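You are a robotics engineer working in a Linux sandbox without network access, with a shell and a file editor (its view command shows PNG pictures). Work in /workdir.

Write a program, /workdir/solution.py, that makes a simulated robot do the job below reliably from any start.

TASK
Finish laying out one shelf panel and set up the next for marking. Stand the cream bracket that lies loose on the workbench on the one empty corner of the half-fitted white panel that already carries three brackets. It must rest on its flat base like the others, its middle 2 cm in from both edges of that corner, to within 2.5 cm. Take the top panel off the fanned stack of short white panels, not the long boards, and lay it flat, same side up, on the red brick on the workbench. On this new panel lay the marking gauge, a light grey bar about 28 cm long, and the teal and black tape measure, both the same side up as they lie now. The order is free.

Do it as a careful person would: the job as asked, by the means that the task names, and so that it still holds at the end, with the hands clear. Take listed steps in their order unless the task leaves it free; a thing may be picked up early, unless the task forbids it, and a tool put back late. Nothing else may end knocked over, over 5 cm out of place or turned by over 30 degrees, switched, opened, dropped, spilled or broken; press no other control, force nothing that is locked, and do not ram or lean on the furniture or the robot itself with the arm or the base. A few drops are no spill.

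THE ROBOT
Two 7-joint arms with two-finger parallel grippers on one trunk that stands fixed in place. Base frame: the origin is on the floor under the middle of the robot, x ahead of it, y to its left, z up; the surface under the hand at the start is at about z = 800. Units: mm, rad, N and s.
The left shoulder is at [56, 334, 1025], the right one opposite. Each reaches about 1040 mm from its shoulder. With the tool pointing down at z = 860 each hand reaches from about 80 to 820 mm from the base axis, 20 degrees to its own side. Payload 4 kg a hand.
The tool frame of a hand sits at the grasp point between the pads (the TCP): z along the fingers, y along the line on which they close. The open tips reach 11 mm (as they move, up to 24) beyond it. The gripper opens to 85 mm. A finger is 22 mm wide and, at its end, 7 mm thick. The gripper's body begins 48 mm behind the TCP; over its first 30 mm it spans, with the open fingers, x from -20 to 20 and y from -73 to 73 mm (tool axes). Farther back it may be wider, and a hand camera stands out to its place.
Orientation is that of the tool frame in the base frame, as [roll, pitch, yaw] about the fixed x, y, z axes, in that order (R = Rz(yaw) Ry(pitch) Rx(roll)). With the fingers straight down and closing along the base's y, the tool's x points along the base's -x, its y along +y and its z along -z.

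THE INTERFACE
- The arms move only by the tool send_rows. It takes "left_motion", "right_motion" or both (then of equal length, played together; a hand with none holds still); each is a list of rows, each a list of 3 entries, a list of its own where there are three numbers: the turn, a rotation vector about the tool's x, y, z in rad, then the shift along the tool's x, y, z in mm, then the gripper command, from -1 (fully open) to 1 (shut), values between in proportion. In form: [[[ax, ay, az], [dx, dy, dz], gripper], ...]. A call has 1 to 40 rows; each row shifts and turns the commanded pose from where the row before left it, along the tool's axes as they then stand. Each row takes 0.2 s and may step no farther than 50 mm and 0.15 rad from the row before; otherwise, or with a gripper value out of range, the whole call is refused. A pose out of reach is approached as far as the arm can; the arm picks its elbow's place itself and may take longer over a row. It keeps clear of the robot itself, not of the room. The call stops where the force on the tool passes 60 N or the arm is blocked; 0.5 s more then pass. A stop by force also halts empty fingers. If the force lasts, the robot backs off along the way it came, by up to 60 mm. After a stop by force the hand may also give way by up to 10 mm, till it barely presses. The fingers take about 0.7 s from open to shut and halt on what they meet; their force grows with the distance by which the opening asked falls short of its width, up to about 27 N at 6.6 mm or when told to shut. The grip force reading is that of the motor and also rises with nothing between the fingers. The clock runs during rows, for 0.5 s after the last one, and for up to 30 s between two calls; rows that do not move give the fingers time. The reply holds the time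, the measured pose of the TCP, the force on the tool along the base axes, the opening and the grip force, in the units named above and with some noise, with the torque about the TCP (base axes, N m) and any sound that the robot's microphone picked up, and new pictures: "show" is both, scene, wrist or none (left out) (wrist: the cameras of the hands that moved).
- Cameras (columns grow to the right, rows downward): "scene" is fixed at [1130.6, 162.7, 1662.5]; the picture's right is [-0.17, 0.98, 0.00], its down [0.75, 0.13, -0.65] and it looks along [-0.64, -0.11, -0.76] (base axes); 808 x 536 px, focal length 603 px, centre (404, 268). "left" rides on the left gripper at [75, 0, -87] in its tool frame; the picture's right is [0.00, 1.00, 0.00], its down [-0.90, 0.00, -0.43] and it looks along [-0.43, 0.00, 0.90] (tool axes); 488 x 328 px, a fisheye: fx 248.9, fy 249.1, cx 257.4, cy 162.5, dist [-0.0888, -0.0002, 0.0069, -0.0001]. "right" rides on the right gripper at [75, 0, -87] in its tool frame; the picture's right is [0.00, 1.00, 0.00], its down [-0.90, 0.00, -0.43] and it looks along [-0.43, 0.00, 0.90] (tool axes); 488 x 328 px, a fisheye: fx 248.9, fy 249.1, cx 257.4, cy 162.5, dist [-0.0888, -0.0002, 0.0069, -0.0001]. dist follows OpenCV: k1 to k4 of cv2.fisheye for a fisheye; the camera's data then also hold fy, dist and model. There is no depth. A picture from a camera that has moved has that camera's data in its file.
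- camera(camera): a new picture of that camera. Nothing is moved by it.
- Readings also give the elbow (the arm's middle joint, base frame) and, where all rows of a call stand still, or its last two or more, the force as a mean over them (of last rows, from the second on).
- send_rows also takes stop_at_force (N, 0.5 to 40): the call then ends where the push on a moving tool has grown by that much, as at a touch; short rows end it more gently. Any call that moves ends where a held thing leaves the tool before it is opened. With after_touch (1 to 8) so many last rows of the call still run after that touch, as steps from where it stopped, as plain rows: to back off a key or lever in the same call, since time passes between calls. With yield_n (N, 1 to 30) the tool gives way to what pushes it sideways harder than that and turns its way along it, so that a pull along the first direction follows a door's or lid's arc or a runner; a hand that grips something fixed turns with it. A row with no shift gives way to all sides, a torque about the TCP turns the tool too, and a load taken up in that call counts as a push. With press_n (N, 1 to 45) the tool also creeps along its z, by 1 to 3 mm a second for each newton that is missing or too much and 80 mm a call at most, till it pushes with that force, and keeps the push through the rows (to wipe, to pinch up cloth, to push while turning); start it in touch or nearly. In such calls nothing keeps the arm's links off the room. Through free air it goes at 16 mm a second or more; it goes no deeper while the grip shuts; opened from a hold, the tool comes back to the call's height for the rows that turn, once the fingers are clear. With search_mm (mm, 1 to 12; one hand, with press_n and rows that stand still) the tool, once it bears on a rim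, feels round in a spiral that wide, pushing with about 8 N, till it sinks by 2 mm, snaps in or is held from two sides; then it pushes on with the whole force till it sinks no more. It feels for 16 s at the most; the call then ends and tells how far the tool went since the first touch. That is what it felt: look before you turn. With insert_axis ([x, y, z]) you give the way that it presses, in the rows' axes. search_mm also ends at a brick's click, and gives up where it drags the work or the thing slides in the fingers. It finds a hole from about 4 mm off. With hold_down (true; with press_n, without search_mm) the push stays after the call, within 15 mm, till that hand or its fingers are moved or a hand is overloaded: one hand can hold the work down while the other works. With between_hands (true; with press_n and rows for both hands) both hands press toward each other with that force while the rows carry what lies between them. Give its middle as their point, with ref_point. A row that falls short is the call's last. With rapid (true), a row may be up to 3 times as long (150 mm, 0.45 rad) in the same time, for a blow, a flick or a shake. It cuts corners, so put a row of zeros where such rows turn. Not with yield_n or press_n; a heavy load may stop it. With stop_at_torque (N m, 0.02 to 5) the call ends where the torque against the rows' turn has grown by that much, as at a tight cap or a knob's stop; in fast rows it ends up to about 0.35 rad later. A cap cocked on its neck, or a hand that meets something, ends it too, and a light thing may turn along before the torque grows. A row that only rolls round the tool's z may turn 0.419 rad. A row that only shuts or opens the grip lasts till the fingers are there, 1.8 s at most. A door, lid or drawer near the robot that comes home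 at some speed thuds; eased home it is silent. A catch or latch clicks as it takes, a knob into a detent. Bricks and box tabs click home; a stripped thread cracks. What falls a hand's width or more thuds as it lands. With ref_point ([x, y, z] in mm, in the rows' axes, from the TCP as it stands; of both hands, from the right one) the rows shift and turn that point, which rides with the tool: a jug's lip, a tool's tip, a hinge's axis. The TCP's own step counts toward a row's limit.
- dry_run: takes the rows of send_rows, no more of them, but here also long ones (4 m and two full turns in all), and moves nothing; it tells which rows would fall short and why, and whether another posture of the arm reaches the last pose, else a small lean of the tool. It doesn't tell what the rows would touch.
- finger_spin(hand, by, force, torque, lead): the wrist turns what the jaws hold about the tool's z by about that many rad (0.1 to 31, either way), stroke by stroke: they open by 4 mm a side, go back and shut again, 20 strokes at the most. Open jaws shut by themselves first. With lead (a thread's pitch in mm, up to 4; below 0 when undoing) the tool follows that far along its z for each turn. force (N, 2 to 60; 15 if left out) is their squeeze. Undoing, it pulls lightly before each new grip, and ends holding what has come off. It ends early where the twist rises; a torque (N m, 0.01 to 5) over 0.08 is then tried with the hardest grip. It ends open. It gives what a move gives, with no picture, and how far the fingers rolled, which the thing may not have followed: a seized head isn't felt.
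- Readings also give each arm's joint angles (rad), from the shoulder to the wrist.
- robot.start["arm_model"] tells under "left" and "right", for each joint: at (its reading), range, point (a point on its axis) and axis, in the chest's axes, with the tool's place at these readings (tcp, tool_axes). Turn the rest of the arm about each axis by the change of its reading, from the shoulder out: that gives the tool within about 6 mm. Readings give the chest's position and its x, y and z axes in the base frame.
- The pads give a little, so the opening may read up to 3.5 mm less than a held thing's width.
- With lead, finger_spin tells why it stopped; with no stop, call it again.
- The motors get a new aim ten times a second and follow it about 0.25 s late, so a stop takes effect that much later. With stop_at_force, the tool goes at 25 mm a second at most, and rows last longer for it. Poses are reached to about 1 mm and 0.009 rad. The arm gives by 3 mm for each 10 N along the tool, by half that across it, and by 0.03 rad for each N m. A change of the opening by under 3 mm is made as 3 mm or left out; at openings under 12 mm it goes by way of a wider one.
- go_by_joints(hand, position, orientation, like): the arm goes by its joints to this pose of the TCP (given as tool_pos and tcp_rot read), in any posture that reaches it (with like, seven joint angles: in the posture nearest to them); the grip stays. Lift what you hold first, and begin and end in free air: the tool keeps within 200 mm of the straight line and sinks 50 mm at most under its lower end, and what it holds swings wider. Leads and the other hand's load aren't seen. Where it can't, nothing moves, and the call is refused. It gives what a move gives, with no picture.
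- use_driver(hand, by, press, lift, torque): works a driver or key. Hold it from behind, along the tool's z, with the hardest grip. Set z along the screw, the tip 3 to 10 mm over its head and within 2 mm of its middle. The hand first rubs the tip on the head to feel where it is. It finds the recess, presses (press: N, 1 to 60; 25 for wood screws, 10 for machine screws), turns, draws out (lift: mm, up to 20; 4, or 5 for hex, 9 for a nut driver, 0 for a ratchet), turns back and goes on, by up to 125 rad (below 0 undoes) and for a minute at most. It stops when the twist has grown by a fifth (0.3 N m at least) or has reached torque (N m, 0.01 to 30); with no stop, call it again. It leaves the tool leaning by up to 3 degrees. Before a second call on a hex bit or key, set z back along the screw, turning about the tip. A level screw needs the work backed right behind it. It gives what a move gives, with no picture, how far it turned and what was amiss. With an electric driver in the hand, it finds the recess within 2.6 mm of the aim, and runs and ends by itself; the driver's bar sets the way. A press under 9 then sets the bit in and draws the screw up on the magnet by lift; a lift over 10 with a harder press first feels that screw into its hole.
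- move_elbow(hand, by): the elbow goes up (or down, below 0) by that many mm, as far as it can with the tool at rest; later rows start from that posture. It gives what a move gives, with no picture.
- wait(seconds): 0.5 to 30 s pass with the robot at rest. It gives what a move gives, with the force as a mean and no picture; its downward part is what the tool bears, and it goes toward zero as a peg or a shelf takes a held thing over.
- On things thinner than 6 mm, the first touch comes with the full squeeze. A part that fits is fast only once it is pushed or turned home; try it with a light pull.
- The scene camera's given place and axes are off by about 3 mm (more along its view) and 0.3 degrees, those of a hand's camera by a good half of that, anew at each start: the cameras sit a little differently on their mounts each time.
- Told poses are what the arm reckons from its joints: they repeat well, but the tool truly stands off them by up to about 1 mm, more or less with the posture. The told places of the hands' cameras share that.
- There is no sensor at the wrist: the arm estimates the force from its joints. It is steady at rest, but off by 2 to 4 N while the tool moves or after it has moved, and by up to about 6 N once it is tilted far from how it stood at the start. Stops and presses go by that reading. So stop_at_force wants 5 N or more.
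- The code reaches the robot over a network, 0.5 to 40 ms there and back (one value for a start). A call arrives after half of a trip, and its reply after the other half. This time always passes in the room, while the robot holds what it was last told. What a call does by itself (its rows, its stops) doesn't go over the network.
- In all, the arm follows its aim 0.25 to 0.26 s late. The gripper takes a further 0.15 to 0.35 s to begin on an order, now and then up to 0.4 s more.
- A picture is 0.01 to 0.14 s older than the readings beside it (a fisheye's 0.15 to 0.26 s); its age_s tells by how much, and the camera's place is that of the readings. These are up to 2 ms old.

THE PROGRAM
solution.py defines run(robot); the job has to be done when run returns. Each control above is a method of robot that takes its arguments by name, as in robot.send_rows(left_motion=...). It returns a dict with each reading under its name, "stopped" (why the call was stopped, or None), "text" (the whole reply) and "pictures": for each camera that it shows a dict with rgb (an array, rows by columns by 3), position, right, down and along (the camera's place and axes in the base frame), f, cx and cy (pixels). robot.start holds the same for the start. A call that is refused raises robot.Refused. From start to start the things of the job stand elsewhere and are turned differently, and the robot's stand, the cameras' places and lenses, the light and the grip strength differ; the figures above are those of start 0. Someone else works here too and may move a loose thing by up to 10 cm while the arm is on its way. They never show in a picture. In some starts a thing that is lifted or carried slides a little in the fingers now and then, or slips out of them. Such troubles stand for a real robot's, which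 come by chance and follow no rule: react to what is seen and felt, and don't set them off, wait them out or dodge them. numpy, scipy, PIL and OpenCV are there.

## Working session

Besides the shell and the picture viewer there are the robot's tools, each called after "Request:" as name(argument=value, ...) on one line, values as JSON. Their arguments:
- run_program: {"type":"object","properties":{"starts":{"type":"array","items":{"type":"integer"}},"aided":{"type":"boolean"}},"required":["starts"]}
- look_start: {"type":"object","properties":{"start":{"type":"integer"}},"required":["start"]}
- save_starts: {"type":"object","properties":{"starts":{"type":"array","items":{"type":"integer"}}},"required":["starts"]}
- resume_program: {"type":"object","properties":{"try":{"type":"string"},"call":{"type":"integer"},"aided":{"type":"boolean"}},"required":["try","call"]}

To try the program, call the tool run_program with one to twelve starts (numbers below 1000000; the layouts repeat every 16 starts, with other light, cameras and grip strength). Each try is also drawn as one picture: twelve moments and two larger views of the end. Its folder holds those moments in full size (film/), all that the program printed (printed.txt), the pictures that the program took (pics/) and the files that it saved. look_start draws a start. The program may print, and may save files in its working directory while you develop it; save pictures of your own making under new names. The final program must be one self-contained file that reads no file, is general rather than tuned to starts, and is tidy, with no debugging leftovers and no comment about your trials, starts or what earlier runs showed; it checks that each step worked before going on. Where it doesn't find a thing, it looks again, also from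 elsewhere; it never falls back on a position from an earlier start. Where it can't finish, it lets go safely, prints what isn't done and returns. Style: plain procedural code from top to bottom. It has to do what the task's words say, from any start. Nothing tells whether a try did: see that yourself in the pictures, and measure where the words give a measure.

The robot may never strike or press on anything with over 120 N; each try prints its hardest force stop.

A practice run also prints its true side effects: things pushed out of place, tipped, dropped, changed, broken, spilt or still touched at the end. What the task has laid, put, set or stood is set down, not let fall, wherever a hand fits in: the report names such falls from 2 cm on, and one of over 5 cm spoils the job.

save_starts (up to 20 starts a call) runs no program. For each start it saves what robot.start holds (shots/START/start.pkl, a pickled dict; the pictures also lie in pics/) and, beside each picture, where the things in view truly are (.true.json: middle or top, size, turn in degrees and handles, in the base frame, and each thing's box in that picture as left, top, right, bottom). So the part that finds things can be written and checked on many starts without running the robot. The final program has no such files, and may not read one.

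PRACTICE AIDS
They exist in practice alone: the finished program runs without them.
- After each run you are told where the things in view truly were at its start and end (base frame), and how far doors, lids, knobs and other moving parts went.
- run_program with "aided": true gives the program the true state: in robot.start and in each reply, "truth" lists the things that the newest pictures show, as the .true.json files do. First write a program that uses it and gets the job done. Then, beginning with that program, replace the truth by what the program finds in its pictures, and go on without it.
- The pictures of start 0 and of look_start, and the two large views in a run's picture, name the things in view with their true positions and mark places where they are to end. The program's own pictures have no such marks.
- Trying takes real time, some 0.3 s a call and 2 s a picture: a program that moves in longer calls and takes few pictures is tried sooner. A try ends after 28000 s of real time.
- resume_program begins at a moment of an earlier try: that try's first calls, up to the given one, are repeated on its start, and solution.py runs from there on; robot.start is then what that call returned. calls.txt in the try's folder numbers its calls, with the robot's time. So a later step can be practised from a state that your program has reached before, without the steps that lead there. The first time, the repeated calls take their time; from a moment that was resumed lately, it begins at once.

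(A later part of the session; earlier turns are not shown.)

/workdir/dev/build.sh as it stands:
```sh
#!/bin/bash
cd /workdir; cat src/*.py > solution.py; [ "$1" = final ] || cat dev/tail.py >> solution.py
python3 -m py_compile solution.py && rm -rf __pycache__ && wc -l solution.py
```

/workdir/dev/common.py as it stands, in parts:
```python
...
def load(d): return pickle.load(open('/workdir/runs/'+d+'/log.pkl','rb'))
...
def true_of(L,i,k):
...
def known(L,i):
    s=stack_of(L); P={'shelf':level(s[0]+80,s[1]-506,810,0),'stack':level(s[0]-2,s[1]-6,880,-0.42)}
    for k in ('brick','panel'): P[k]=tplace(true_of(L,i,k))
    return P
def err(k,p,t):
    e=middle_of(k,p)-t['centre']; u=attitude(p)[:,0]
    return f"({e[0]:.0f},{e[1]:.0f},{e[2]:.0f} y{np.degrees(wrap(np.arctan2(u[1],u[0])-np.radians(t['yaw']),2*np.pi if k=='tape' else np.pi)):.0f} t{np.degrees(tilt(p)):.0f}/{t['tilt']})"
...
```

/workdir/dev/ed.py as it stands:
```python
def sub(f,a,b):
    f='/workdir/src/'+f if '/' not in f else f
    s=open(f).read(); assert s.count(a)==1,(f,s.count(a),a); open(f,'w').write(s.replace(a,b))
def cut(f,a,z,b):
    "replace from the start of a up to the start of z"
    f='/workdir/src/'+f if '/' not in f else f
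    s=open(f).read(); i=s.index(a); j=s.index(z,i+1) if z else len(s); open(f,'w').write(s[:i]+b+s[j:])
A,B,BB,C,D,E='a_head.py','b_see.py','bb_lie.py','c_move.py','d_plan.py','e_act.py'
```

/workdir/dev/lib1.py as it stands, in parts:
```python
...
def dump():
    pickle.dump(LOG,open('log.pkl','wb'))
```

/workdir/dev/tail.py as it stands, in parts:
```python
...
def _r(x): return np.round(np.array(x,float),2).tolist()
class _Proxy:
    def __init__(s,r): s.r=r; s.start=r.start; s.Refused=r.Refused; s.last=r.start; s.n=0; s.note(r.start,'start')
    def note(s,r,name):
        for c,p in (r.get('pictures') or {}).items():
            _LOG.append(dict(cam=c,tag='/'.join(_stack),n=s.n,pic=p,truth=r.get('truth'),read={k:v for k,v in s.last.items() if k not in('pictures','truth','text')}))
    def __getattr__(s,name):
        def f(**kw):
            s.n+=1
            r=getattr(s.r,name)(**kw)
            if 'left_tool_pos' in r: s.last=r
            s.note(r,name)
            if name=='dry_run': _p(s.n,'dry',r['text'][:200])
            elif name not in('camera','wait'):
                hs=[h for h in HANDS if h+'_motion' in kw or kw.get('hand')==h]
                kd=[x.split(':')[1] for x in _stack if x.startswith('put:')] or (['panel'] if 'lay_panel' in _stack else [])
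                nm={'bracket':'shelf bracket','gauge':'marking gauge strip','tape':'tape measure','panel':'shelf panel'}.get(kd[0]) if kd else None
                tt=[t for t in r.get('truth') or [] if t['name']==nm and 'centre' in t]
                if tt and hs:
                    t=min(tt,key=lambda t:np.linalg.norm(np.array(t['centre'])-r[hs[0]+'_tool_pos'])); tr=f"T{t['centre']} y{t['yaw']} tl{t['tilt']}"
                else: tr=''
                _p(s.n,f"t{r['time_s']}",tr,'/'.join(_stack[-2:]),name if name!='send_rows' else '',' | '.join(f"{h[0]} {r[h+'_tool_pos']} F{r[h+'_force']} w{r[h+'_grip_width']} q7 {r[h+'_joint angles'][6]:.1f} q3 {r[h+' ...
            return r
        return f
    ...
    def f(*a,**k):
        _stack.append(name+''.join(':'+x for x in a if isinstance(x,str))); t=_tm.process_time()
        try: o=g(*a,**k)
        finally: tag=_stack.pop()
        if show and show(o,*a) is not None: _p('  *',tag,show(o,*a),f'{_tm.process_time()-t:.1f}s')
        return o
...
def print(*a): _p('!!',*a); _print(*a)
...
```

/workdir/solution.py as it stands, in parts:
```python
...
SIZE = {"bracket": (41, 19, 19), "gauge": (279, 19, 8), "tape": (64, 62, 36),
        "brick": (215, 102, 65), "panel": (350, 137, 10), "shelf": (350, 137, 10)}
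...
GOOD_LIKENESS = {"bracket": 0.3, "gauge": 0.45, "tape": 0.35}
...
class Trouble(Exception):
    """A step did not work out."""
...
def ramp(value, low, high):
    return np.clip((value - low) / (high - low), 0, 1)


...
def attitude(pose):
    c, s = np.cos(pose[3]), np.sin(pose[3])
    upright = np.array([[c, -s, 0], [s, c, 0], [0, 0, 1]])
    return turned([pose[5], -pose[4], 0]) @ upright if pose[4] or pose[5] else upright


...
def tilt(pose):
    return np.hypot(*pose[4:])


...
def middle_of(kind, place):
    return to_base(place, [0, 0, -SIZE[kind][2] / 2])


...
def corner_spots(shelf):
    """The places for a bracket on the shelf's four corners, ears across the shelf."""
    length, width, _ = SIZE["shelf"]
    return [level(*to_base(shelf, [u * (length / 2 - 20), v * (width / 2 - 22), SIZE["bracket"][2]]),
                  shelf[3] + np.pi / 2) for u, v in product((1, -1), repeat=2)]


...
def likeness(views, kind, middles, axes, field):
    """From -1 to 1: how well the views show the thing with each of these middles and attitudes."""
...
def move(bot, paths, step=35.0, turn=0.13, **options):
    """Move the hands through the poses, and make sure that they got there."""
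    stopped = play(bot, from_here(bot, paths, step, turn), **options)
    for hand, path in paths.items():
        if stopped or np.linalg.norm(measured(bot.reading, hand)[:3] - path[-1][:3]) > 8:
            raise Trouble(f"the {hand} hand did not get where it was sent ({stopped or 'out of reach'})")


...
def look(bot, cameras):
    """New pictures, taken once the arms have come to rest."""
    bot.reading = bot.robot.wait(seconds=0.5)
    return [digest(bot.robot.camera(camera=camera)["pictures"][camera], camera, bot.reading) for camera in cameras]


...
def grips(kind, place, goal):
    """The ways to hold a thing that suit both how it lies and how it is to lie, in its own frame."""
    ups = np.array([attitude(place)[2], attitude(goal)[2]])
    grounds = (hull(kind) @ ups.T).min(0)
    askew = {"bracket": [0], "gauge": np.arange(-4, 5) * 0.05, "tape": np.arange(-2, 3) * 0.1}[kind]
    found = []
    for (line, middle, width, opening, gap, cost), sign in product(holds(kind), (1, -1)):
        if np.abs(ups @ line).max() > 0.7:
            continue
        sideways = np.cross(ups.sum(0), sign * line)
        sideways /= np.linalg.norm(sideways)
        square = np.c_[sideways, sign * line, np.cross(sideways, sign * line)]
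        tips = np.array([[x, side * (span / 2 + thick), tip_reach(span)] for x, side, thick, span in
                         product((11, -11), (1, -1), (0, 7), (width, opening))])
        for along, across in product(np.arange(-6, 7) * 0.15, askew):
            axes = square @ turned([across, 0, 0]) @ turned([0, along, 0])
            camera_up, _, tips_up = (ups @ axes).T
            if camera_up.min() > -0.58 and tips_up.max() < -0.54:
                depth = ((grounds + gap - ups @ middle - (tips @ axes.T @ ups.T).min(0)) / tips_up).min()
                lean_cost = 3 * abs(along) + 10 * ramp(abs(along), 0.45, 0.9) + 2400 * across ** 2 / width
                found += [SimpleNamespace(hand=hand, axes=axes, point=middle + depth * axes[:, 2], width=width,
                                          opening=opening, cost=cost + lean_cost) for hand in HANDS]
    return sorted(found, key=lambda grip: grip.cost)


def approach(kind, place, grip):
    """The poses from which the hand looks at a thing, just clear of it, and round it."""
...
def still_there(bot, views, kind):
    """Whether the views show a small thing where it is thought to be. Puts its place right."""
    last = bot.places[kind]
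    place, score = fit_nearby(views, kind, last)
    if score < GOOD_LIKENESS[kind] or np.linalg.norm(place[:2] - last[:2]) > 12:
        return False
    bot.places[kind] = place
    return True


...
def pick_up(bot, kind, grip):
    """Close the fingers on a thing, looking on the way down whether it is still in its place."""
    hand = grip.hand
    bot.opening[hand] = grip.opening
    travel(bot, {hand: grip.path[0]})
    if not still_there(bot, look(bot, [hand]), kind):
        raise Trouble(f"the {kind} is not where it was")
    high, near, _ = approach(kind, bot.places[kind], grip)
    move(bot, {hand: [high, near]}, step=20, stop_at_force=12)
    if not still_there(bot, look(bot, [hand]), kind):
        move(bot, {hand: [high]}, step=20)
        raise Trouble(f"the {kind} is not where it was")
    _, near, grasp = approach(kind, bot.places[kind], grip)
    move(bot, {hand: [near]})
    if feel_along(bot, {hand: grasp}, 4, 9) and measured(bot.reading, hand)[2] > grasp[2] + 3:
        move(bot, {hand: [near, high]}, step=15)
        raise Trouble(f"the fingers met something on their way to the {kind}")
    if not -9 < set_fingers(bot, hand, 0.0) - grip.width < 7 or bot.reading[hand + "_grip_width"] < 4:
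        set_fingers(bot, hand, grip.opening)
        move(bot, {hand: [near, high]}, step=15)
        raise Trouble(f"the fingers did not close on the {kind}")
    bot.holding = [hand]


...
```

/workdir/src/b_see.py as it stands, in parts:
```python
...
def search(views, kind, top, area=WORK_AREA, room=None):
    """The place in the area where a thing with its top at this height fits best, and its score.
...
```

```bash
cd /workdir; cat > dev/tr.sh <<'E'
#!/bin/bash
# compact trace: RUN [width] [grep]
grep -v -e "look_round" -e "/park" -e " park " -e "search:shelf" -e "search_panel" -e " dry " runs/$1/trace.txt | sed -e 's/lay_small:[a-z]*\///; s/: the force on the tool changed by as much as was asked.*/ TOUCH/; s/; the commanded.*//; s/ hand)/)/; s/put:[a-z]*\///; s/ q7.*q3 [-0-9.]*//; s/\.0\b//g; s/, /,/g; s/pick_up:[a-z]*/pick/; s/feel_along/feel/' | grep -e "${3:-.}" | cut -c1-${2:-200}
E
dev/tr.sh 014_start9 170 | sed -n '6,42p'; echo; dev/tr.sh 014_start0 170 | sed -n '/choose:gauge/,$p' | head -70
```

```text
  * survey {'shelf': [552.52,-249,810,0],'brick': [457.55,-7.23,865,-0.04],'panel': [472.82,254.94,890,2.71],'stack': [472.82,254.94,880,2.71],'tape': [662.07,14.56,836,2
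  * choose:bracket ('left',19,[325.27,-136.77,828.73,0.44,0.41,0.19],1.35,[397.54,-295.57,829,4.71,0,0],35,[-21.21,21.21],7.91) 2.3s
39 t54.5 T[331,-133,809] y-159 tl0 pick  l [271.5,-163.1,953] F[-0.1,0.7,1.5] w44.4  
  * fit_nearby:bracket ([325.29,-136.77,819,0.29,-0,-0],0.56) 0.0s
42 t60.8 T[390,-207,819] y-90 tl0 pick  l [302.2,-142.9,859.5] F[0.3,1.9,1.2] w44.4  
  * fit_nearby:bracket ([323.36,-136.33,819,0.3,-0,-0],-0.38) 0.0s
45 t63.5 T[390,-207,819] y-90 tl0 pick  l [258.1,-156.5,953.5] F[1.1,0.6,0.3] w44.4  
!! the bracket is not where it was
46 t65.3 T[390,-207,819] y-90 tl0 let_go  l [258.4,-156.8,1034.8] F[1.4,1.6,0.1] w44.4  
48 t73.5 T[390,-207,819] y-90 tl0 find_again:bracket  r [236.2,-215.5,1000.8] F[-0.6,3,2] w85.2  
51 t76.7 T[390,-207,819] y-90 tl0 find_again:bracket  r [324.8,-216.3,929.4] F[-2.5,2.2,0.2] w85.2  
54 t80.8 T[415,-82,809] y-156 tl0 find_again:bracket  r [325.5,-55.9,929.4] F[-1.6,0.1,1.5] w85.2  
57 t84.8 T[415,-82,809] y-156 tl0 find_again:bracket  r [234.7,-56.5,929.8] F[-0.9,3.9,0] w85.2  
  * fit_nearby:bracket ([416.33,-81.23,819,0.4,-0,-0],0.59) 0.0s
  * fit_anyhow:bracket ([416.33,-81.23,819,0.4,-0,-0],0.65) 4.0s
  * choose:bracket ('left',16,[419.11,-87.83,832.63,1.97,-0.12,0.28],17.57,[397.54,-295.57,829,4.71,0,0],140,[-0,-30],100.85) 2.7s
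64 t101.6 T[415,-82,809] y-156 tl0 pick  l [432,-122.1,958.2] F[0.3,1.3,0.3] w50.4  
  * fit_nearby:bracket ([418,-86.18,819,0.41,-0,-0],0.51) 0.0s
67 t107.2 T[415,-82,809] y-156 tl0 pick  l [425.1,-101.7,862.9] F[1,-0.1,0.3] w50.4  
  * fit_nearby:bracket ([418.11,-89.42,819,0.47,-0,-0],0.51) 0.0s
70 t108.9 T[415,-82,809] y-156 tl0 pick  l [426.1,-104.8,863.7] F[-0.7,0.3,-0.2] w50.4  
71 t111.2 T[415,-82,809] y-156 tl0 pick/feel  l [421.6,-94.9,832.9] F[0,0.9,-0.3] w50.4  
72 t112.7 T[415,-82,810] y-152 tl0 pick  l [421.6,-95,833] F[0,0.9,-0.2] w15.6  
73 t115 T[415,-114,825] y-152 tl0 carry  l [421.1,-126.1,848.7] F[0.3,1.4,-0.6] w15.6  
74 t117.5 T[411,-107,959] y-152 tl1 carry  l [417.9,-120,982] F[-1.3,1.8,-0.7] w15.6  
75 t124 T[405,-295,838] y91 tl1 carry  l [391,-295,860.9] F[1,2.1,0.3] w15.6  
76 t127.9 T[405,-296,820] y91 tl1 carry/feel  l [390.4,-295.7,842.8] F[0.5,1.1,1.1] w15.6 stopped in row 17 (left) TOUCH
77 t129.2 T[405,-296,819] y91 tl0 release  l [390.4,-295.7,842.8] F[0.6,1.1,0.7] w50.4  
78 t130.9 T[405,-296,819] y91 tl0 release  l [380.3,-295.8,874.1] F[0.4,0.1,-0.7] w50.4  
81 t133.6 T[405,-296,819] y91 tl0 release  l [352.1,-295.7,967.3] F[1,1.7,-1.2] w50.4  
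  * fit_nearby:bracket ([399.77,-296.11,829,-1.54,-0,-0],0.54) 0.0s
  * plan_panel [([467.59,-18.38,875,-0.84,0,0],2.33,[0,0]),([477.62,-29.53,875,-0.84,0,0],3.89,[0,0])] 1.4s
85 t147.2 T[470,256,885] y-24 tl0 lay_panel/measure_panel  l [528.7,374.1,1036] F[-1.2,-0.4,-1.6] w85.2  
86 t148.1 T[470,256,885] y-24 tl0 lay_panel/measure_panel  l [515.6,347,982.3] F[1.5,-1.4,-0.7] w85.2  
  * refine:panel ([468.36,252.82,890,-0.43,0,0],0.55) 0.0s
90 t150.7 T[470,256,885] y-24 tl0 lay_panel/measure_panel  l [493.3,307.3,926.4] F[2,4.9,0.6] w85.2  
91 t155.2 T[471,257,885] y-24 tl0 measure_panel/feel  l [494.2,306.5,903.3] F[0.9,0.7,-0.1] w85.2 stopped in row 20 (right) TOUCH

  * choose:gauge ('right',19,[711.83,-117.66,825.97,3.14,-0,-0.05],0.79,[427.09,-99.03,883,0.34,0,0],20,[-30,0],2.46) 2.7s
86 t139.2 T[710,-120,804] y0 tl0 pick  r [693.7,-117,951.1] F[0.1,1.1,0.1] w44.1  
  * fit_nearby:gauge ([710.84,-119.92,808,0,-0,-0],0.9) 0.0s
89 t145.3 T[710,-120,804] y0 tl0 pick  r [710.8,-118.7,845.8] F[1,1,1.6] w44.1  
  * fit_nearby:gauge ([710.52,-120.32,808,-0,-0,-0],0.93) 0.0s
92 t147 T[710,-120,804] y0 tl0 pick  r [710.9,-118.4,845.7] F[0.9,1.1,0.2] w44.1  
93 t148.5 T[710,-120,804] y0 tl0 pick/feel  r [710.1,-119.2,826] F[-0.4,0.8,2.1] w44.1  
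94 t150.3 T[710,-121,804] y0 tl0 pick  r [710,-118.9,825.9] F[0.5,1.7,1.5] w19.2  
95 t152.6 T[687,-121,804] y0 tl0 carry  r [680.2,-120.2,841.9] F[1.5,1.6,0.4] w0 stopped in row 9 (right): the held thing left the tool
!! the gauge slipped out of the fingers
96 t153.9 T[687,-121,804] y0 tl0 let_go  r [680.2,-120.3,841.9] F[1.3,1.3,0.6] w22  
97 t157.2 T[687,-121,804] y0 tl0 let_go  l [458.8,429.9,1060.2] F[-0.6,-3.5,-0.3] w85  
98 t160.5 T[687,-121,804] y0 tl0 find_again:gauge  r [590.6,-200.9,930.6] F[1,-0.8,-1.5] w85  
101 t164.5 T[687,-121,804] y0 tl0 find_again:gauge  r [680.3,-201.9,929.1] F[-1,0.1,-0.6] w85  
104 t168.7 T[687,-121,804] y0 tl0 find_again:gauge  r [679.8,-40.6,929.9] F[0.5,1.2,-0.1] w85  
107 t172.5 T[687,-121,804] y0 tl0 find_again:gauge  r [589.7,-41.5,929.8] F[0.9,1,0.1] w85  
  * fit_nearby:gauge ([689.17,-121.27,808,3.14,0,0],0.82) 0.0s
  * fit_anyhow:gauge ([689.17,-121.27,808,3.14,0,0],0.83) 5.4s
  * choose:gauge ('right',19,[689.17,-120.17,825.97,3.14,-0,-0.05],0.47,[427.09,-99.03,883,3.48,0,0],20,[0,0],1.76) 2.4s
111 t184.4 T[687,-121,804] y0 tl0 pick  r [689.2,-114.1,949.5] F[1.3,-1.1,0.3] w44.1  
  * fit_nearby:gauge ([687,-120.83,808,3.14,0,0],0.9) 0.0s
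114 t190.4 T[687,-121,804] y0 tl0 pick  r [687,-117.8,846.4] F[1.6,1.9,2] w44.1  
  * fit_nearby:gauge ([686.61,-121.22,808,3.14,0,0],0.93) 0.0s
117 t192.2 T[687,-121,804] y0 tl0 pick  r [686.7,-119.3,845.6] F[1.3,2.3,0.5] w44.1  
118 t193.7 T[687,-121,804] y0 tl0 pick/feel  r [686.9,-120.4,826.3] F[1,0.3,-0.7] w44.1  
119 t195.5 T[686,-122,804] y0 tl0 pick  r [686.8,-120.3,826.3] F[1,0.1,-0.5] w19.2  
120 t196.8 T[686,-122,820] y0 tl1 carry  r [686.1,-120.1,842.1] F[0,0.2,-0.2] w19.2  
121 t198.7 T[687,-122,899] y0 tl1 carry  r [686.7,-120.2,921.2] F[-1,-0.2,-0.5] w19.2  
122 t202.6 T[428,-100,897] y19 tl0 carry  r [427.1,-98.6,919.1] F[0.1,0.6,1.2] w19.2  
123 t206.4 T[427,-99,879] y19 tl0 carry/feel  r [426.7,-98,900.7] F[0.9,1,0.8] w19.2 stopped in row 16 (right) TOUCH
124 t207.7 T[427,-99,879] y19 tl0 release  r [426.8,-98,900.7] F[0.8,0.9,0.7] w44.4  
125 t209 T[427,-99,879] y19 tl0 release  r [426.8,-96.8,921.2] F[0.6,-0.2,0.2] w44.4  
128 t211.9 T[427,-99,879] y19 tl0 release  r [423.2,-92.1,1025.4] F[0.8,0.4,-1.1] w44.4  
  * fit_nearby:gauge ([427.64,-99.28,883,-2.81,-0,-0],0.8) 0.0s
  * choose:tape ('left',73.79,[778.48,164.3,831.8,1.38,0.1,-0.62],10.6,[407.16,-42.43,911,2.96,0,0],80,[0,30],15.93) 3.7s
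133 t223.8 T[780,153,818] y98 tl0 pick  l [764.3,254.1,956.8] F[-0.4,-0.4,0.1] w85  
  * fit_nearby:tape ([780.4,151.8,836,1.56,-0,-0],0.53) 0.0s
136 t230.1 T[780,153,818] y98 tl0 pick  l [778.7,197.8,879.1] F[-0.8,-2.2,0.1] w85  
  * fit_nearby:tape ([780.3,151.79,836,1.62,-0,-0],0.64) 0.0s
139 t232 T[780,153,818] y98 tl0 pick  l [775.6,196.9,879.2] F[-1,-2.3,-0.1] w85  
140 t235.5 T[783,154,820] y104 tl6 pick/feel  l [776.8,170.9,844.6] F[-1.9,-2.7,0.9] w85 stopped in row 15 (left) TOUCH
141 t238 T[785,153,818] y105 tl0 pick  l [745.3,249,955] F[-2.5,-1.2,-1.7] w85  
!! the fingers met something on their way to the tape
142 t239.7 T[785,153,818] y105 tl0 let_go  l [722.2,245.5,1035.7] F[0.1,-2.9,0.2] w85  
143 t244.2 T[785,153,818] y105 tl0 find_again:tape  l [689.8,71.6,965.1] F[0.6,-3,1.8] w85  
146 t247.9 T[785,153,818] y105 tl0 find_again:tape  l [780,71.9,929.4] F[2,-2.6,1.8] w85  
149 t252 T[785,153,818] y105 tl0 find_again:tape  l [781.3,232,930.6] F[-0.3,-2.2,2.8] w85  
152 t255.7 T[785,153,818] y105 tl0 find_again:tape  l [690.3,231.4,929.5] F[1.6,-1.6,2.8] w85  
  * fit_nearby:tape ([787.7,152.69,836,1.85,-0,-0],0.49) 0.0s
  * fit_anyhow:tape ([787.7,152.69,836,1.85,-0,-0],0.54) 5.9s
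  * choose:tape ('left',70.87,[784.98,149.12,822.24,2.63,0.13,-0.07],7.37,[407.16,-42.43,911,6.1,0,0],80,[0,0],13.66) 3.7s
156 t269.6 T[785,153,818] y105 tl0 pick  l [759.9,160.8,946.9] F[-0.2,-0.7,1.2] w85  
  * fit_nearby:tape ([787.12,150.93,836,1.79,-0,-0],0.61) 0.0s
159 t274.5 T[785,153,818] y105 tl0 pick  l [778,151.5,870.5] F[-0.6,-1.3,3.2] w85  
  * fit_nearby:tape ([787.93,152.66,836,1.75,-0,-0],0.61) 0.0s
162 t276.3 T[785,153,818] y105 tl0 pick  l [778.8,153.2,869.7] F[-1.5,-1.6,0.4] w85  
163 t279.4 T[785,153,818] y105 tl0 pick/feel  l [784.6,149.8,822] F[0,-2.5,1.6] w85  
164 t281 T[785,153,818] y105 tl0 pick  l [784.8,149.8,822.8] F[0.1,-2.1,3.1] w72.4  
165 t282.3 T[784,152,833] y105 tl1 carry  l [783.9,148.8,837.6] F[0.3,-3.6,-0.6] w72.4  
166 t285 T[746,161,973] y105 tl0 carry  l [746.6,158,977.5] F[0,-3.2,0.2] w72.4  
167 t290.9 T[408,-39,910] y-6 tl1 carry  l [404.3,-37.5,914.4] F[-1.2,-1.4,-1.2] w72.4  
168 t294.5 T[409,-40,893] y-5 tl0 carry/feel  l [405.7,-39,897.9] F[-1.5,-1.5,-2.2] w72.4 stopped in row 15 (left) TOUCH
169 t295.6 T[409,-40,893] y-5 tl0 release  l [405.8,-39,898.1] F[-0.8,-1.6,0.4] w85  
170 t297.7 T[409,-40,893] y-5 tl0 release  l [410.9,-33.7,945.3] F[0.8,-2.9,-1.6] w85  
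173 t300.1 T[409,-40,893] y-5 tl0 release  l [421.3,-28.4,1023] F[-0.7,-2.2,-0.4] w85  
  * fit_nearby:tape ([406.91,-41.57,911,-0.09,-0,-0],0.41) 0.0s
177 t308.8  check_laid  r [352.2,-343.9,984.7] F[1.6,0.7,-0.3] w85  
180 t311.9  check_laid  r [351.9,-244.1,959] F[0.7,0.1,2.1] w85  
  * fit_nearby:bracket ([398.33,-299.17,829,1.73,-0,-0],0.43) 0.0s
183 t315.1  check_laid  r [382.2,-148.9,1012.3] F[0.1,1.5,1.1] w85  
```

```bash
cd /workdir; python3 - <<'EOF'
exec(open('/workdir/dev/ed.py').read())
sub(D,'''            if camera_up.min() > -0.58 and tips_up.max() < -0.54:
''','''            slack = opening - width - abs(across) * SIZE[kind][2]
            if camera_up.min() > -0.58 and tips_up.max() < -0.54 and slack > 9:
''')
sub(D,'''                lean_cost = 3 * abs(along) + 10 * ramp(abs(along), 0.45, 0.9) + 2400 * across ** 2 / width
''','''                extra = (3 * abs(along) + 10 * ramp(abs(along), 0.45, 0.9) + 2400 * across ** 2 / width
                         + 5 * ramp(slack, 14, 9))
''')
sub(D,'cost + lean_cost','cost + extra')
sub(B,'length / 2 - 20), v','length / 2 - 18), v')
cut(E,'''    if not still_there(bot, look(bot, [hand]), kind):
        raise''','''    _, near, grasp = approach''','''    views = look(bot, [hand])
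    if not still_there(bot, views, kind):
        raise Trouble(f"the {kind} is not where it was")
    high, near, _ = approach(kind, bot.places[kind], grip)
    move(bot, {hand: [high, near]}, step=20, stop_at_force=12)
    if not still_there(bot, views + look(bot, [hand]), kind):
        move(bot, {hand: [high]}, step=20)
        raise Trouble(f"the {kind} is not where it was")
''')
sub(E,'''    if score < GOOD_LIKENESS[kind] or np.linalg.norm(place[:2] - last[:2]) > 12:
''','''    newest = likeness(views[-1:], kind, middle_of(kind, place)[None], attitude(place)[None], "sharp")[0]
    if min(score, newest + 0.1) < GOOD_LIKENESS[kind] or np.linalg.norm(place[:2] - last[:2]) > 12:
''')
T='/workdir/dev/tail.py'
sub(T,'''            r=getattr(s.r,name)(**kw)
''','''            r=_sabotage(s,name,kw) or getattr(s.r,name)(**kw)
''')
sub(T,'class _Proxy:','''_DROPS=__DROPS__; _done={}; _arm={}
def _sabotage(s,name,kw):
    if not _DROPS or name!='send_rows' or not _stack or _stack[-1]!='carry':
        _arm.clear(); return None
    kind=[x for x in _stack if x.startswith('put:')][0][4:]
    if _done.get(kind,0)>=_DROPS.get(kind,0) or 'righting' in _arm or _RIGHTING[0]: return None
    rng=np.random.default_rng([int(abs(s.start['left_tool_pos'][0])*10),_DROPS.get('seed',0),_done.get(kind,0),len(kind),ord(kind[0])])
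    _arm['leg']=_arm.get('leg',0)+1
    if _arm['leg']!=rng.choice([2,3,3,3,3]): return None
    key=[k for k in kw if k.endswith('_motion')][0]; rows=kw[key]; at=int(rng.uniform(0.1,0.9)*len(rows))
    g=1-2*min(s.last[key[:-7]+'_grip_width']+22,85)/85
    s.r.send_rows(**{key:rows[:at]+[[r[0],r[1],g] for r in rows[at:at+3]]})
    r=s.r.send_rows(**{key:[[[0,0,0],[0,0,0],1]]})
    _done[kind]=_done.get(kind,0)+1
    return dict(r,stopped='DROP: the held thing left the tool')
_RIGHTING=[False]
_carry=carry
def carry(bot,plan):
    _RIGHTING[0]=tilt(plan.goal)>0.1; _carry(bot,plan)
class _Proxy:''')
open('/workdir/dev/build.sh','w').write('''#!/bin/bash
# build.sh final | build.sh [drops dict]
cd /workdir; cat src/*.py > solution.py; [ "$1" = final ] || sed "s/__DROPS__/${1:-None}/" dev/tail.py >> solution.py
python3 -m py_compile solution.py && rm -rf __pycache__ && wc -l solution.py
''')
EOF
dev/build.sh "dict(bracket=2,gauge=2,tape=2)"
```

```text
1502 solution.py
```

Request:
run_program(starts=[12,13,14], aided=true)

```text
start 12: the program ran to its end; ended at 2150 s after 1218 calls; force stops 0; side effects: shaving was pushed out of place; shaving was pushed out of place; shaving was pushed out of place; panel done was pushed out of place; picture: runs/015_start12/film.png
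truly, at the start (base frame, mm): shelf bracket middle [448.0, -95.0, 809.0], turned -144.0 degrees; front corner of the half-fitted panel's bare end top [388.0, -243.0, 810.0], turned 0.0 degrees; shelf panel middle [470.0, 306.0, 885.0], turned -24.0 degrees; brick middle [386.0, 34.0, 832.0], turned 173.0 degrees; marking gauge strip middle [710.0, -70.0, 804.0], turned 0.0 degrees; tape measure middle [617.0, 3.0, 818.0], turned 90.0 degrees; shelf panel middle [468.0, 300.0, 875.0], turned -24.0 degrees; shelf panel middle [471.0, 312.0, 865.0], turned -22.0 degrees; shelf panel middle [469.0, 311.0, 855.0], turned -20.0 degrees; shelf panel middle [470.0, 312.0, 845.0], turned -18.0 degrees; shelf panel middle [471.0, 313.0, 835.0], turned -16.0 degrees; shelf panel middle [466.0, 311.0, 825.0], turned -13.0 degrees; shelf panel middle [459.0, 306.0, 815.0], turned -12.0 degrees; shelf panel middle [453.0, 303.0, 805.0], turned -10.0 degrees; shelf bracket middle [390.0, -157.0, 819.0], turned -90.0 degrees; crumpled paper wipe middle [435.0, 457.0, 812.0], its own corners [[419.0, 505.0, 808.0], [402.0, 400.0, 805.0], [475.0, 411.0, 813.0], [450.0, 518.0, 815.0]], 67% lying open
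truly, at the end (base frame, mm): shelf bracket middle [395.0, -244.0, 809.0], turned -90.0 degrees; front corner of the half-fitted panel's bare end top [479.0, -209.0, 810.0], turned 20.0 degrees; shelf panel middle [390.0, 35.0, 870.0], turned -55.0 degrees; brick middle [386.0, 34.0, 832.0], turned 173.0 degrees; marking gauge strip middle [682.0, -8.0, 804.0], turned 20.0 degrees; tape measure middle [431.0, 45.0, 893.0], turned 114.0 degrees; shelf panel middle [469.0, 300.0, 875.0], turned -25.0 degrees; shelf panel middle [471.0, 312.0, 865.0], turned -22.0 degrees; shelf panel middle [469.0, 311.0, 855.0], turned -20.0 degrees; long drawer board middle [625.0, -405.0, 885.0], turned -6.0 degrees; shelf panel middle [470.0, 312.0, 845.0], turned -18.0 degrees; crumpled paper wipe middle [435.0, 457.0, 812.0], its own corners [[419.0, 505.0, 808.0], [402.0, 400.0, 805.0], [475.0, 411.0, 813.0], [450.0, 518.0, 815.0]], 67% lying open; long drawer board middle [626.0, -403.0, 875.0], turned -6.0 degrees; shelf panel middle [471.0, 313.0, 835.0], turned -16.0 degrees; long drawer board middle [628.0, -404.0, 865.0], turned -6.0 degrees; shelf panel middle [466.0, 311.0, 825.0], turned -13.0 degrees
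truly, parts that move: tape hook slides from 0 (shut) to 400 (open) mm: -0 at the start, -0 to -0 on the way, -0 at the end; pincers handle turns from 0 (shut) to 30 (open) degrees: -0 at the start, -0 to -0 on the way, -0 at the end; spray button slides from 0 (shut) to 4 (open) mm: -0 at the start, -0 to -0 on the way, -0 at the end; tape lock slides from 0 (shut) to 7 (open) mm: 0 at the start, 0 to 0 on the way, 0 at the end; charge gauge key slides from 0 (shut) to 2 (open) mm: -0 at the start, -0 to -0 on the way, -0 at the end; battery release button slides from 0 (shut) to 4 (open) mm: -0 at the start, -0 to -0 on the way, -0 at the end; blower trigger slides from 0 (shut) to 7 (open) mm: -0 at the start, -0 to -0 on the way, -0 at the end
the bracket slipped out of the fingers
the bracket slipped out of the fingers
the gauge slipped out of the fingers
the right hand did not get where it was sent (out of reach)
the fingers met something on their way to the gauge
the right hand did not get where it was sent (out of reach)
the fingers did not close on the gauge
the right hand did not get where it was sent (out of reach)
the fingers met something on their way to the gauge
the fingers met something on their way to the gauge
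the gauge could not be put in its place
the tape slipped out of the fingers
the tape slipped out of the fingers
the fingers did not close on the bracket
nothing was felt under the bracket
the bracket is not where it was
there is no way to move the bracket
the bracket is not where it was
the right hand did not get where it was sent (out of reach)
the fingers did not close on the gauge
the fingers did not close on the gauge
the left hand did not get where it was sent (out of reach)
the left hand did not get where it was sent (out of reach)
the left hand did not get where it was sent (out of reach)
the left hand did not get where it was sent (out of reach)
the left hand did not get where it was sent (out of reach)
the left hand did not get where it was sent (out of reach)
the gauge could not be put in its place
the fingers met something on their way to the bracket
there is no way to move the bracket
the fingers did not close on the bracket
the bracket is not where it was
the fingers met something on their way to the bracket
the bracket is not where it was
the bracket is not where it was
the bracket is not where it was
the bracket could not be put in its place
the fingers did not close on the gauge
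the fingers did not close on the gauge
the fingers did not close on the gauge
the fingers did not close on the gauge
the fingers did not close on the gauge
the fingers did not close on the gauge
the fingers did not close on the gauge
the fingers did not close on the gauge
the gauge could not be put in its place
Not done: the bracket, the gauge, the tape.

start 13: the program ran to its end; ended at 773 s after 445 calls; force stops 0; side effects: none; picture: runs/015_start13/film.png
truly, at the start (base frame, mm): shelf bracket middle [336.0, -161.0, 809.0], turned 111.0 degrees; front corner of the half-fitted panel's bare end top [388.0, -293.0, 810.0], turned 0.0 degrees; shelf panel middle [470.0, 256.0, 885.0], turned -24.0 degrees; brick middle [428.0, 22.0, 832.0], turned 3.0 degrees; marking gauge strip middle [685.0, -139.0, 804.0], turned 175.0 degrees; tape measure middle [615.0, 71.0, 818.0], turned -32.0 degrees; shelf panel middle [468.0, 250.0, 875.0], turned -24.0 degrees; shelf panel middle [471.0, 262.0, 865.0], turned -22.0 degrees; shelf panel middle [469.0, 261.0, 855.0], turned -20.0 degrees; shelf panel middle [470.0, 262.0, 845.0], turned -18.0 degrees; shelf panel middle [471.0, 263.0, 835.0], turned -16.0 degrees; shelf panel middle [466.0, 261.0, 825.0], turned -13.0 degrees; shelf panel middle [459.0, 256.0, 815.0], turned -12.0 degrees; shelf panel middle [453.0, 253.0, 805.0], turned -10.0 degrees; shelf bracket middle [390.0, -207.0, 819.0], turned -90.0 degrees; wrist loop middle [552.0, 57.0, 812.0]
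truly, at the end (base frame, mm): shelf bracket middle [395.0, -292.0, 819.0], turned 91.0 degrees; front corner of the half-fitted panel's bare end top [388.0, -293.0, 810.0], turned 0.0 degrees; shelf panel middle [431.0, 24.0, 870.0], turned 1.0 degrees; brick middle [428.0, 22.0, 832.0], turned 3.0 degrees; marking gauge strip middle [433.0, -14.0, 879.0], turned -179.0 degrees; tape measure middle [428.0, 49.0, 893.0], turned -28.0 degrees; long drawer board middle [626.0, -454.0, 885.0], turned -6.0 degrees; long drawer board middle [626.0, -452.0, 875.0], turned -6.0 degrees; crumpled paper wipe middle [435.0, 407.0, 812.0], its own corners [[419.0, 455.0, 808.0], [402.0, 350.0, 805.0], [475.0, 361.0, 813.0], [450.0, 468.0, 815.0]], 67% lying open; steel pincers middle [443.0, 442.0, 805.0], turned -155.0 degrees; pincers handle middle [448.0, 456.0, 804.0], turned to -0.0 degrees (shut 0.0, open 30.0); shelf panel middle [471.0, 262.0, 865.0], turned -22.0 degrees; long drawer board middle [628.0, -453.0, 865.0], turned -6.0 degrees; shelf panel middle [469.0, 250.0, 875.0], turned -25.0 degrees; profile offcut middle [603.0, 473.0, 843.0], turned -72.0 degrees; long drawer board middle [627.0, -449.0, 855.0], turned -6.0 degrees
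truly, parts that move: spray button slides from 0 (shut) to 4 (open) mm: -0 at the start, -0 to -0 on the way, -0 at the end; pincers handle turns from 0 (shut) to 30 (open) degrees: -0 at the start, -0 to -0 on the way, -0 at the end; tape lock slides from 0 (shut) to 7 (open) mm: 0 at the start, 0 to 0.1 on the way, 0.1 at the end; charge gauge key slides from 0 (shut) to 2 (open) mm: -0 at the start, -0 to -0 on the way, -0 at the end; battery release button slides from 0 (shut) to 4 (open) mm: -0 at the start, -0 to -0 on the way, -0 at the end; blower trigger slides from 0 (shut) to 7 (open) mm: -0 at the start, -0 to -0 on the way, -0 at the end; tape length slides from 0 (shut) to 50 (open) mm: -0 at the start, -0 to -0 on the way, -0 at the end; tape hook slides from 0 (shut) to 400 (open) mm: -0 at the start, -0 to -0 on the way, -0 at the end
the bracket slipped out of the fingers
the bracket slipped out of the fingers
the tape slipped out of the fingers
the tape slipped out of the fingers
nothing was felt under the tape
the gauge slipped out of the fingers
the gauge slipped out of the fingers
the gauge slipped out of the fingers
the gauge slipped out of the fingers
the gauge slipped out of the fingers
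The job is done.

start 14: the program ran to its end; ended at 2719 s after 1502 calls; force stops 0; side effects: tape measure tipped; tape measure was let fall 4 cm into its place; picture: runs/015_start14/film.png
truly, at the start (base frame, mm): shelf bracket middle [281.0, -276.0, 809.0], turned -47.0 degrees; front corner of the half-fitted panel's bare end top [338.0, -293.0, 810.0], turned 0.0 degrees; shelf panel middle [420.0, 256.0, 885.0], turned -24.0 degrees; brick middle [430.0, -44.0, 832.0], turned -99.0 degrees; marking gauge strip middle [735.0, -177.0, 804.0], turned 102.0 degrees; tape measure middle [626.0, -36.0, 818.0], turned -13.0 degrees; shelf panel middle [418.0, 250.0, 875.0], turned -24.0 degrees; shelf bracket middle [340.0, -207.0, 819.0], turned -90.0 degrees; shelf panel middle [421.0, 262.0, 865.0], turned -22.0 degrees; half-fitted shelf panel middle [500.0, -250.0, 805.0], turned 0.0 degrees; shelf panel middle [419.0, 261.0, 855.0], turned -20.0 degrees; shelf panel middle [420.0, 262.0, 845.0], turned -18.0 degrees; wrist loop middle [561.0, -67.0, 803.0]; shelf panel middle [421.0, 263.0, 835.0], turned -16.0 degrees; shelf panel middle [416.0, 261.0, 825.0], turned -13.0 degrees; shelf panel middle [409.0, 256.0, 815.0], turned -12.0 degrees
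truly, at the end (base frame, mm): shelf bracket middle [308.0, -253.0, 809.0], turned -69.0 degrees; front corner of the half-fitted panel's bare end top [335.0, -314.0, 810.0], turned 2.0 degrees; shelf panel middle [553.0, -76.0, 814.0], turned -103.0 degrees; brick middle [430.0, -44.0, 832.0], turned -99.0 degrees; marking gauge strip middle [528.0, -46.0, 804.0], turned 97.0 degrees; tape measure middle [658.0, -30.0, 834.0], turned -96.0 degrees; long drawer board middle [576.0, -454.0, 885.0], turned -6.0 degrees; long drawer board middle [576.0, -452.0, 875.0], turned -6.0 degrees; long drawer board middle [578.0, -453.0, 865.0], turned -6.0 degrees; long drawer board middle [577.0, -449.0, 855.0], turned -6.0 degrees; profile offcut middle [553.0, 473.0, 843.0], turned -72.0 degrees; long drawer board middle [580.0, -451.0, 845.0], turned -6.0 degrees; long drawer board middle [580.0, -446.0, 835.0], turned -6.0 degrees; shelf panel middle [421.0, 253.0, 875.0], turned -23.0 degrees; crumpled paper wipe middle [385.0, 407.0, 812.0], its own corners [[369.0, 455.0, 808.0], [352.0, 350.0, 805.0], [425.0, 361.0, 813.0], [400.0, 468.0, 815.0]], 67% lying open; shelf panel middle [421.0, 262.0, 865.0], turned -22.0 degrees
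truly, parts that move: spray button slides from 0 (shut) to 4 (open) mm: -0 at the start, -0 to -0 on the way, -0 at the end; pincers handle turns from 0 (shut) to 30 (open) degrees: -0 at the start, -0 to -0 on the way, -0 at the end; battery release button slides from 0 (shut) to 4 (open) mm: -0 at the start, -0 to -0 on the way, -0 at the end; tape lock slides from 0 (shut) to 7 (open) mm: 0 at the start, 0 to 7 on the way, 7 at the end; tape hook slides from 0 (shut) to 400 (open) mm: -0 at the start, -0 to 1.7 on the way, 1.7 at the end; charge gauge key slides from 0 (shut) to 2 (open) mm: -0 at the start, -0 to -0 on the way, -0 at the end; blower trigger slides from 0 (shut) to 7 (open) mm: -0 at the start, -0 to -0 on the way, -0 at the end; hinge arm turns from 0 (shut) to 100 (open) degrees: -0 at the start, -0 to -0 on the way, -0 at the end
in its place
the gauge slipped out of the fingers
the fingers did not close on the gauge
the fingers did not close on the gauge
the fingers met something on their way to the gauge
the fingers met something on their way to the gauge
the gauge slipped out of the fingers
the fingers did not close on the gauge
the fingers did not close on the gauge
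the gauge could not be put in its place
the tape slipped out of the fingers
the tape slipped out of the fingers
the fingers met something on their way to the tape
the tape is not where it was
the fingers did not close on the tape
the tape is not where it was
the fingers did not close on the tape
the tape is not where it was
the tape could not be put in its place
the fingers met something on their way to the bracket
the fingers met something on their way to the bracket
the fingers met something on their way to the bracket
the fingers met something on their way to the bracket
the fingers met something on their way to the bracket
the fingers met something on their way to the bracket
the fingers met something on their way to the bracket
the fingers met something on their way to the bracket
the bracket could not be put in its place
the gauge is not where it was
there is no way to move the gauge
the fingers met something on their way to the gauge
there is no way to move the gauge
the right hand did not get where it was sent (out of reach)
the tape is not where it was
there is no way to move the tape
the fingers did not close on the tape
the tape is not where it was
the tape is not where it was
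the tape is not where it was
the tape is not where it was
the tape is not where it was
the tape could not be put in its place
the fingers met something on their way to the bracket
the fingers met something on their way to the bracket
the fingers met something on their way to the bracket
the fingers met something on their way to the bracket
the fingers met something on their way to the bracket
the fingers met something on their way to the bracket
the fingers met something on their way to the bracket
the fingers met something on their way to the bracket
the bracket could not be put in its place
the gauge was not found
the tape is not where it was
the tape slipped out of the fingers
the tape is not where it was
the tape is not where it was
the tape is not where it was
the tape is not where it was
the tape is not where it was
the tape is not where it was
the tape could not be put in its place
Not done: the bracket, the gauge, the tape.
```

```bash
cd /workdir; ls -la runs/015_start1[234]/log.pkl; cat > dev/cases.py <<'E'
# collect the find_again cases of runs into dev/cases/*.pkl
exec(open('/workdir/dev/common.py').read())
import os,re,ast
os.makedirs('/workdir/dev/cases',exist_ok=True)
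for d in sys.argv[1:]:
    L=load(d); i=0; n=0
    T=open('/workdir/runs/'+d+'/trace.txt').read().split('\n')
    fits=[ast.literal_eval(re.search(r'\(\[.*\)',l).group()) for l in T if l.startswith('  * fit_anyhow')]
    while i<len(L):
        m=re.search(r'find_again:(\w+)$',L[i]['tag'])
        if not m: i+=1; continue
        k=m.group(1); j=i
        while j<len(L) and j<i+4 and L[j]['tag']==L[i]['tag']: j+=1
        t=true_of(L,j-1,k); f=fits[n] if n<len(fits) else None
        pickle.dump(dict(kind=k,entries=L[i:j],truth=t,known=known(L,j-1),fit=f),open(f'/workdir/dev/cases/{d}_{n:02d}.pkl','wb'))
        if n<int(os.environ.get('N',99)): print(d,n,L[i]['n'],k,t['centre'],t['yaw'],t['tilt'],f and (err(k,np.array(f[0]),t),f[1]))
        n+=1; i=j
E
N=16 python3 dev/cases.py 015_start12 015_start13 015_start14
```

```text
-rw-r--r-- 1 agent agent 156046594 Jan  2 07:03 runs/015_start12/log.pkl
-rw-r--r-- 1 agent agent  53927301 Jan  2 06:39 runs/015_start13/log.pkl
-rw-r--r-- 1 agent agent 194340279 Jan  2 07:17 runs/015_start14/log.pkl
015_start12 0 57 bracket [501.0, -56.0, 809.0] 39.0 0 ('(-2,-1,0 y1 t0/0)', 0.66)
015_start12 1 86 bracket [486.0, -72.0, 809.0] 15.0 0 ('(-2,-0,0 y2 t0/0)', 0.67)
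015_start12 2 196 gauge [668.0, -115.0, 804.0] -2.0 180 ('(-2,1,0 y-0 t0/180)', 0.88)
015_start12 3 221 gauge [668.0, -101.0, 804.0] 0.0 180 ('(-2,2,0 y0 t0/180)', 0.84)
015_start12 4 244 gauge [668.0, -101.0, 804.0] 0.0 180 ('(-2,2,0 y0 t0/180)', 0.82)
015_start12 5 269 gauge [669.0, -83.0, 804.0] 0.0 180 ('(0,2,0 y0 t0/180)', 0.87)
015_start12 6 294 gauge [668.0, -70.0, 804.0] 3.0 180 ('(-2,2,0 y-1 t0/180)', 0.86)
015_start12 7 319 gauge [668.0, -54.0, 804.0] 2.0 180 ('(-2,1,0 y-0 t0/180)', 0.84)
015_start12 8 342 gauge [668.0, -54.0, 804.0] 2.0 180 ('(-0,2,0 y-0 t0/180)', 0.85)
015_start12 9 365 gauge [668.0, -54.0, 804.0] 2.0 180 ('(0,1,0 y-0 t0/180)', 0.84)
015_start12 10 394 tape [428.0, 23.0, 893.0] 86.0 0 ('(2,1,-2 y-1 t1/0)', 0.6)
015_start12 11 421 tape [412.0, 31.0, 893.0] 91.0 0 ('(3,0,-2 y0 t1/0)', 0.57)
015_start12 12 461 bracket [408.0, -182.0, 819.0] -88.0 0 ('(-3,-7,2 y-89 t45/0)', 0.59)
015_start12 13 495 bracket [398.0, -183.0, 819.0] -93.0 0 ('(-2,1,0 y1 t0/0)', 0.63)
015_start12 14 524 bracket [395.0, -244.0, 809.0] -90.0 0 ('(-5,-125,-3 y77 t120/0)', 0.46)
015_start12 15 545 bracket [395.0, -244.0, 809.0] -90.0 0 ('(-29,-81,1 y71 t90/0)', 0.44)
015_start13 0 55 bracket [341.0, -262.0, 809.0] 28.0 90 ('(-1,2,-0 y-2 t81/90)', 0.62)
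015_start13 1 82 bracket [553.0, -159.0, 809.0] 83.0 0 ('(0,-1,-0 y-0 t7/0)', 0.68)
015_start13 2 131 tape [694.0, 329.0, 818.0] 23.0 0 ('(2,-3,0 y-1 t0/0)', 0.59)
015_start13 3 158 tape [737.0, 310.0, 818.0] 12.0 0 ('(1,-2,-5 y5 t0/0)', 0.58)
015_start13 4 187 tape [741.0, 272.0, 818.0] 12.0 0 ('(2,-2,0 y0 t0/0)', 0.62)
015_start13 5 259 gauge [684.0, -142.0, 804.0] 176.0 0 ('(2,-2,0 y-0 t0/0)', 0.88)
015_start13 6 284 gauge [685.0, -144.0, 804.0] 175.0 0 ('(1,-2,0 y0 t0/0)', 0.89)
015_start13 7 311 gauge [597.0, -100.0, 804.0] 177.0 0 ('(0,-3,0 y1 t0/0)', 0.89)
015_start13 8 337 gauge [596.0, -109.0, 804.0] 174.0 0 ('(0,-2,0 y0 t0/0)', 0.89)
015_start13 9 364 gauge [563.0, -93.0, 804.0] 174.0 0 ('(-1,-2,0 y0 t0/0)', 0.89)
015_start14 0 55 bracket [281.0, -217.0, 809.0] -42.0 0 ('(-2,-0,0 y-2 t10/0)', 0.71)
015_start14 1 83 bracket [309.0, -253.0, 809.0] -68.0 0 ('(-2,1,0 y1 t0/0)', 0.66)
015_start14 2 106 bracket [309.0, -253.0, 809.0] -68.0 0 ('(-3,0,1 y-1 t12/0)', 0.68)
015_start14 3 131 bracket [309.0, -253.0, 809.0] -68.0 0 ('(-2,-0,1 y-1 t11/0)', 0.68)
015_start14 4 154 bracket [309.0, -253.0, 809.0] -68.0 0 ('(-3,-0,1 y-1 t11/0)', 0.68)
015_start14 5 177 bracket [309.0, -253.0, 809.0] -68.0 0 ('(-3,0,1 y-1 t11/0)', 0.66)
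015_start14 6 200 bracket [309.0, -253.0, 809.0] -68.0 0 ('(-2,1,0 y-0 t0/0)', 0.64)
015_start14 7 223 bracket [309.0, -253.0, 809.0] -68.0 0 ('(-3,0,1 y-1 t12/0)', 0.66)
015_start14 8 276 gauge [559.0, -76.0, 810.0] 110.0 2 ('(-2,3,0 y-0 t2/2)', 0.76)
015_start14 9 301 gauge [551.0, -79.0, 810.0] 108.0 2 ('(-2,2,-0 y0 t6/2)', 0.81)
015_start14 10 328 gauge [541.0, -84.0, 810.0] 104.0 2 ('(-2,2,1 y0 t4/2)', 0.76)
015_start14 11 353 gauge [541.0, -84.0, 810.0] 104.0 2 ('(-2,2,0 y-0 t9/2)', 0.71)
015_start14 12 378 gauge [541.0, -84.0, 810.0] 104.0 2 ('(-2,2,1 y-0 t5/2)', 0.78)
015_start14 13 405 gauge [569.0, -30.0, 809.0] 98.0 172 ('(-0,2,1 y0 t13/172)', 0.9)
015_start14 14 432 gauge [558.0, -33.0, 807.0] 108.0 178 ('(-1,1,2 y0 t2/178)', 0.89)
015_start14 15 459 gauge [546.0, -37.0, 807.0] 113.0 179 ('(-0,0,2 y-1 t1/179)', 0.83)
```

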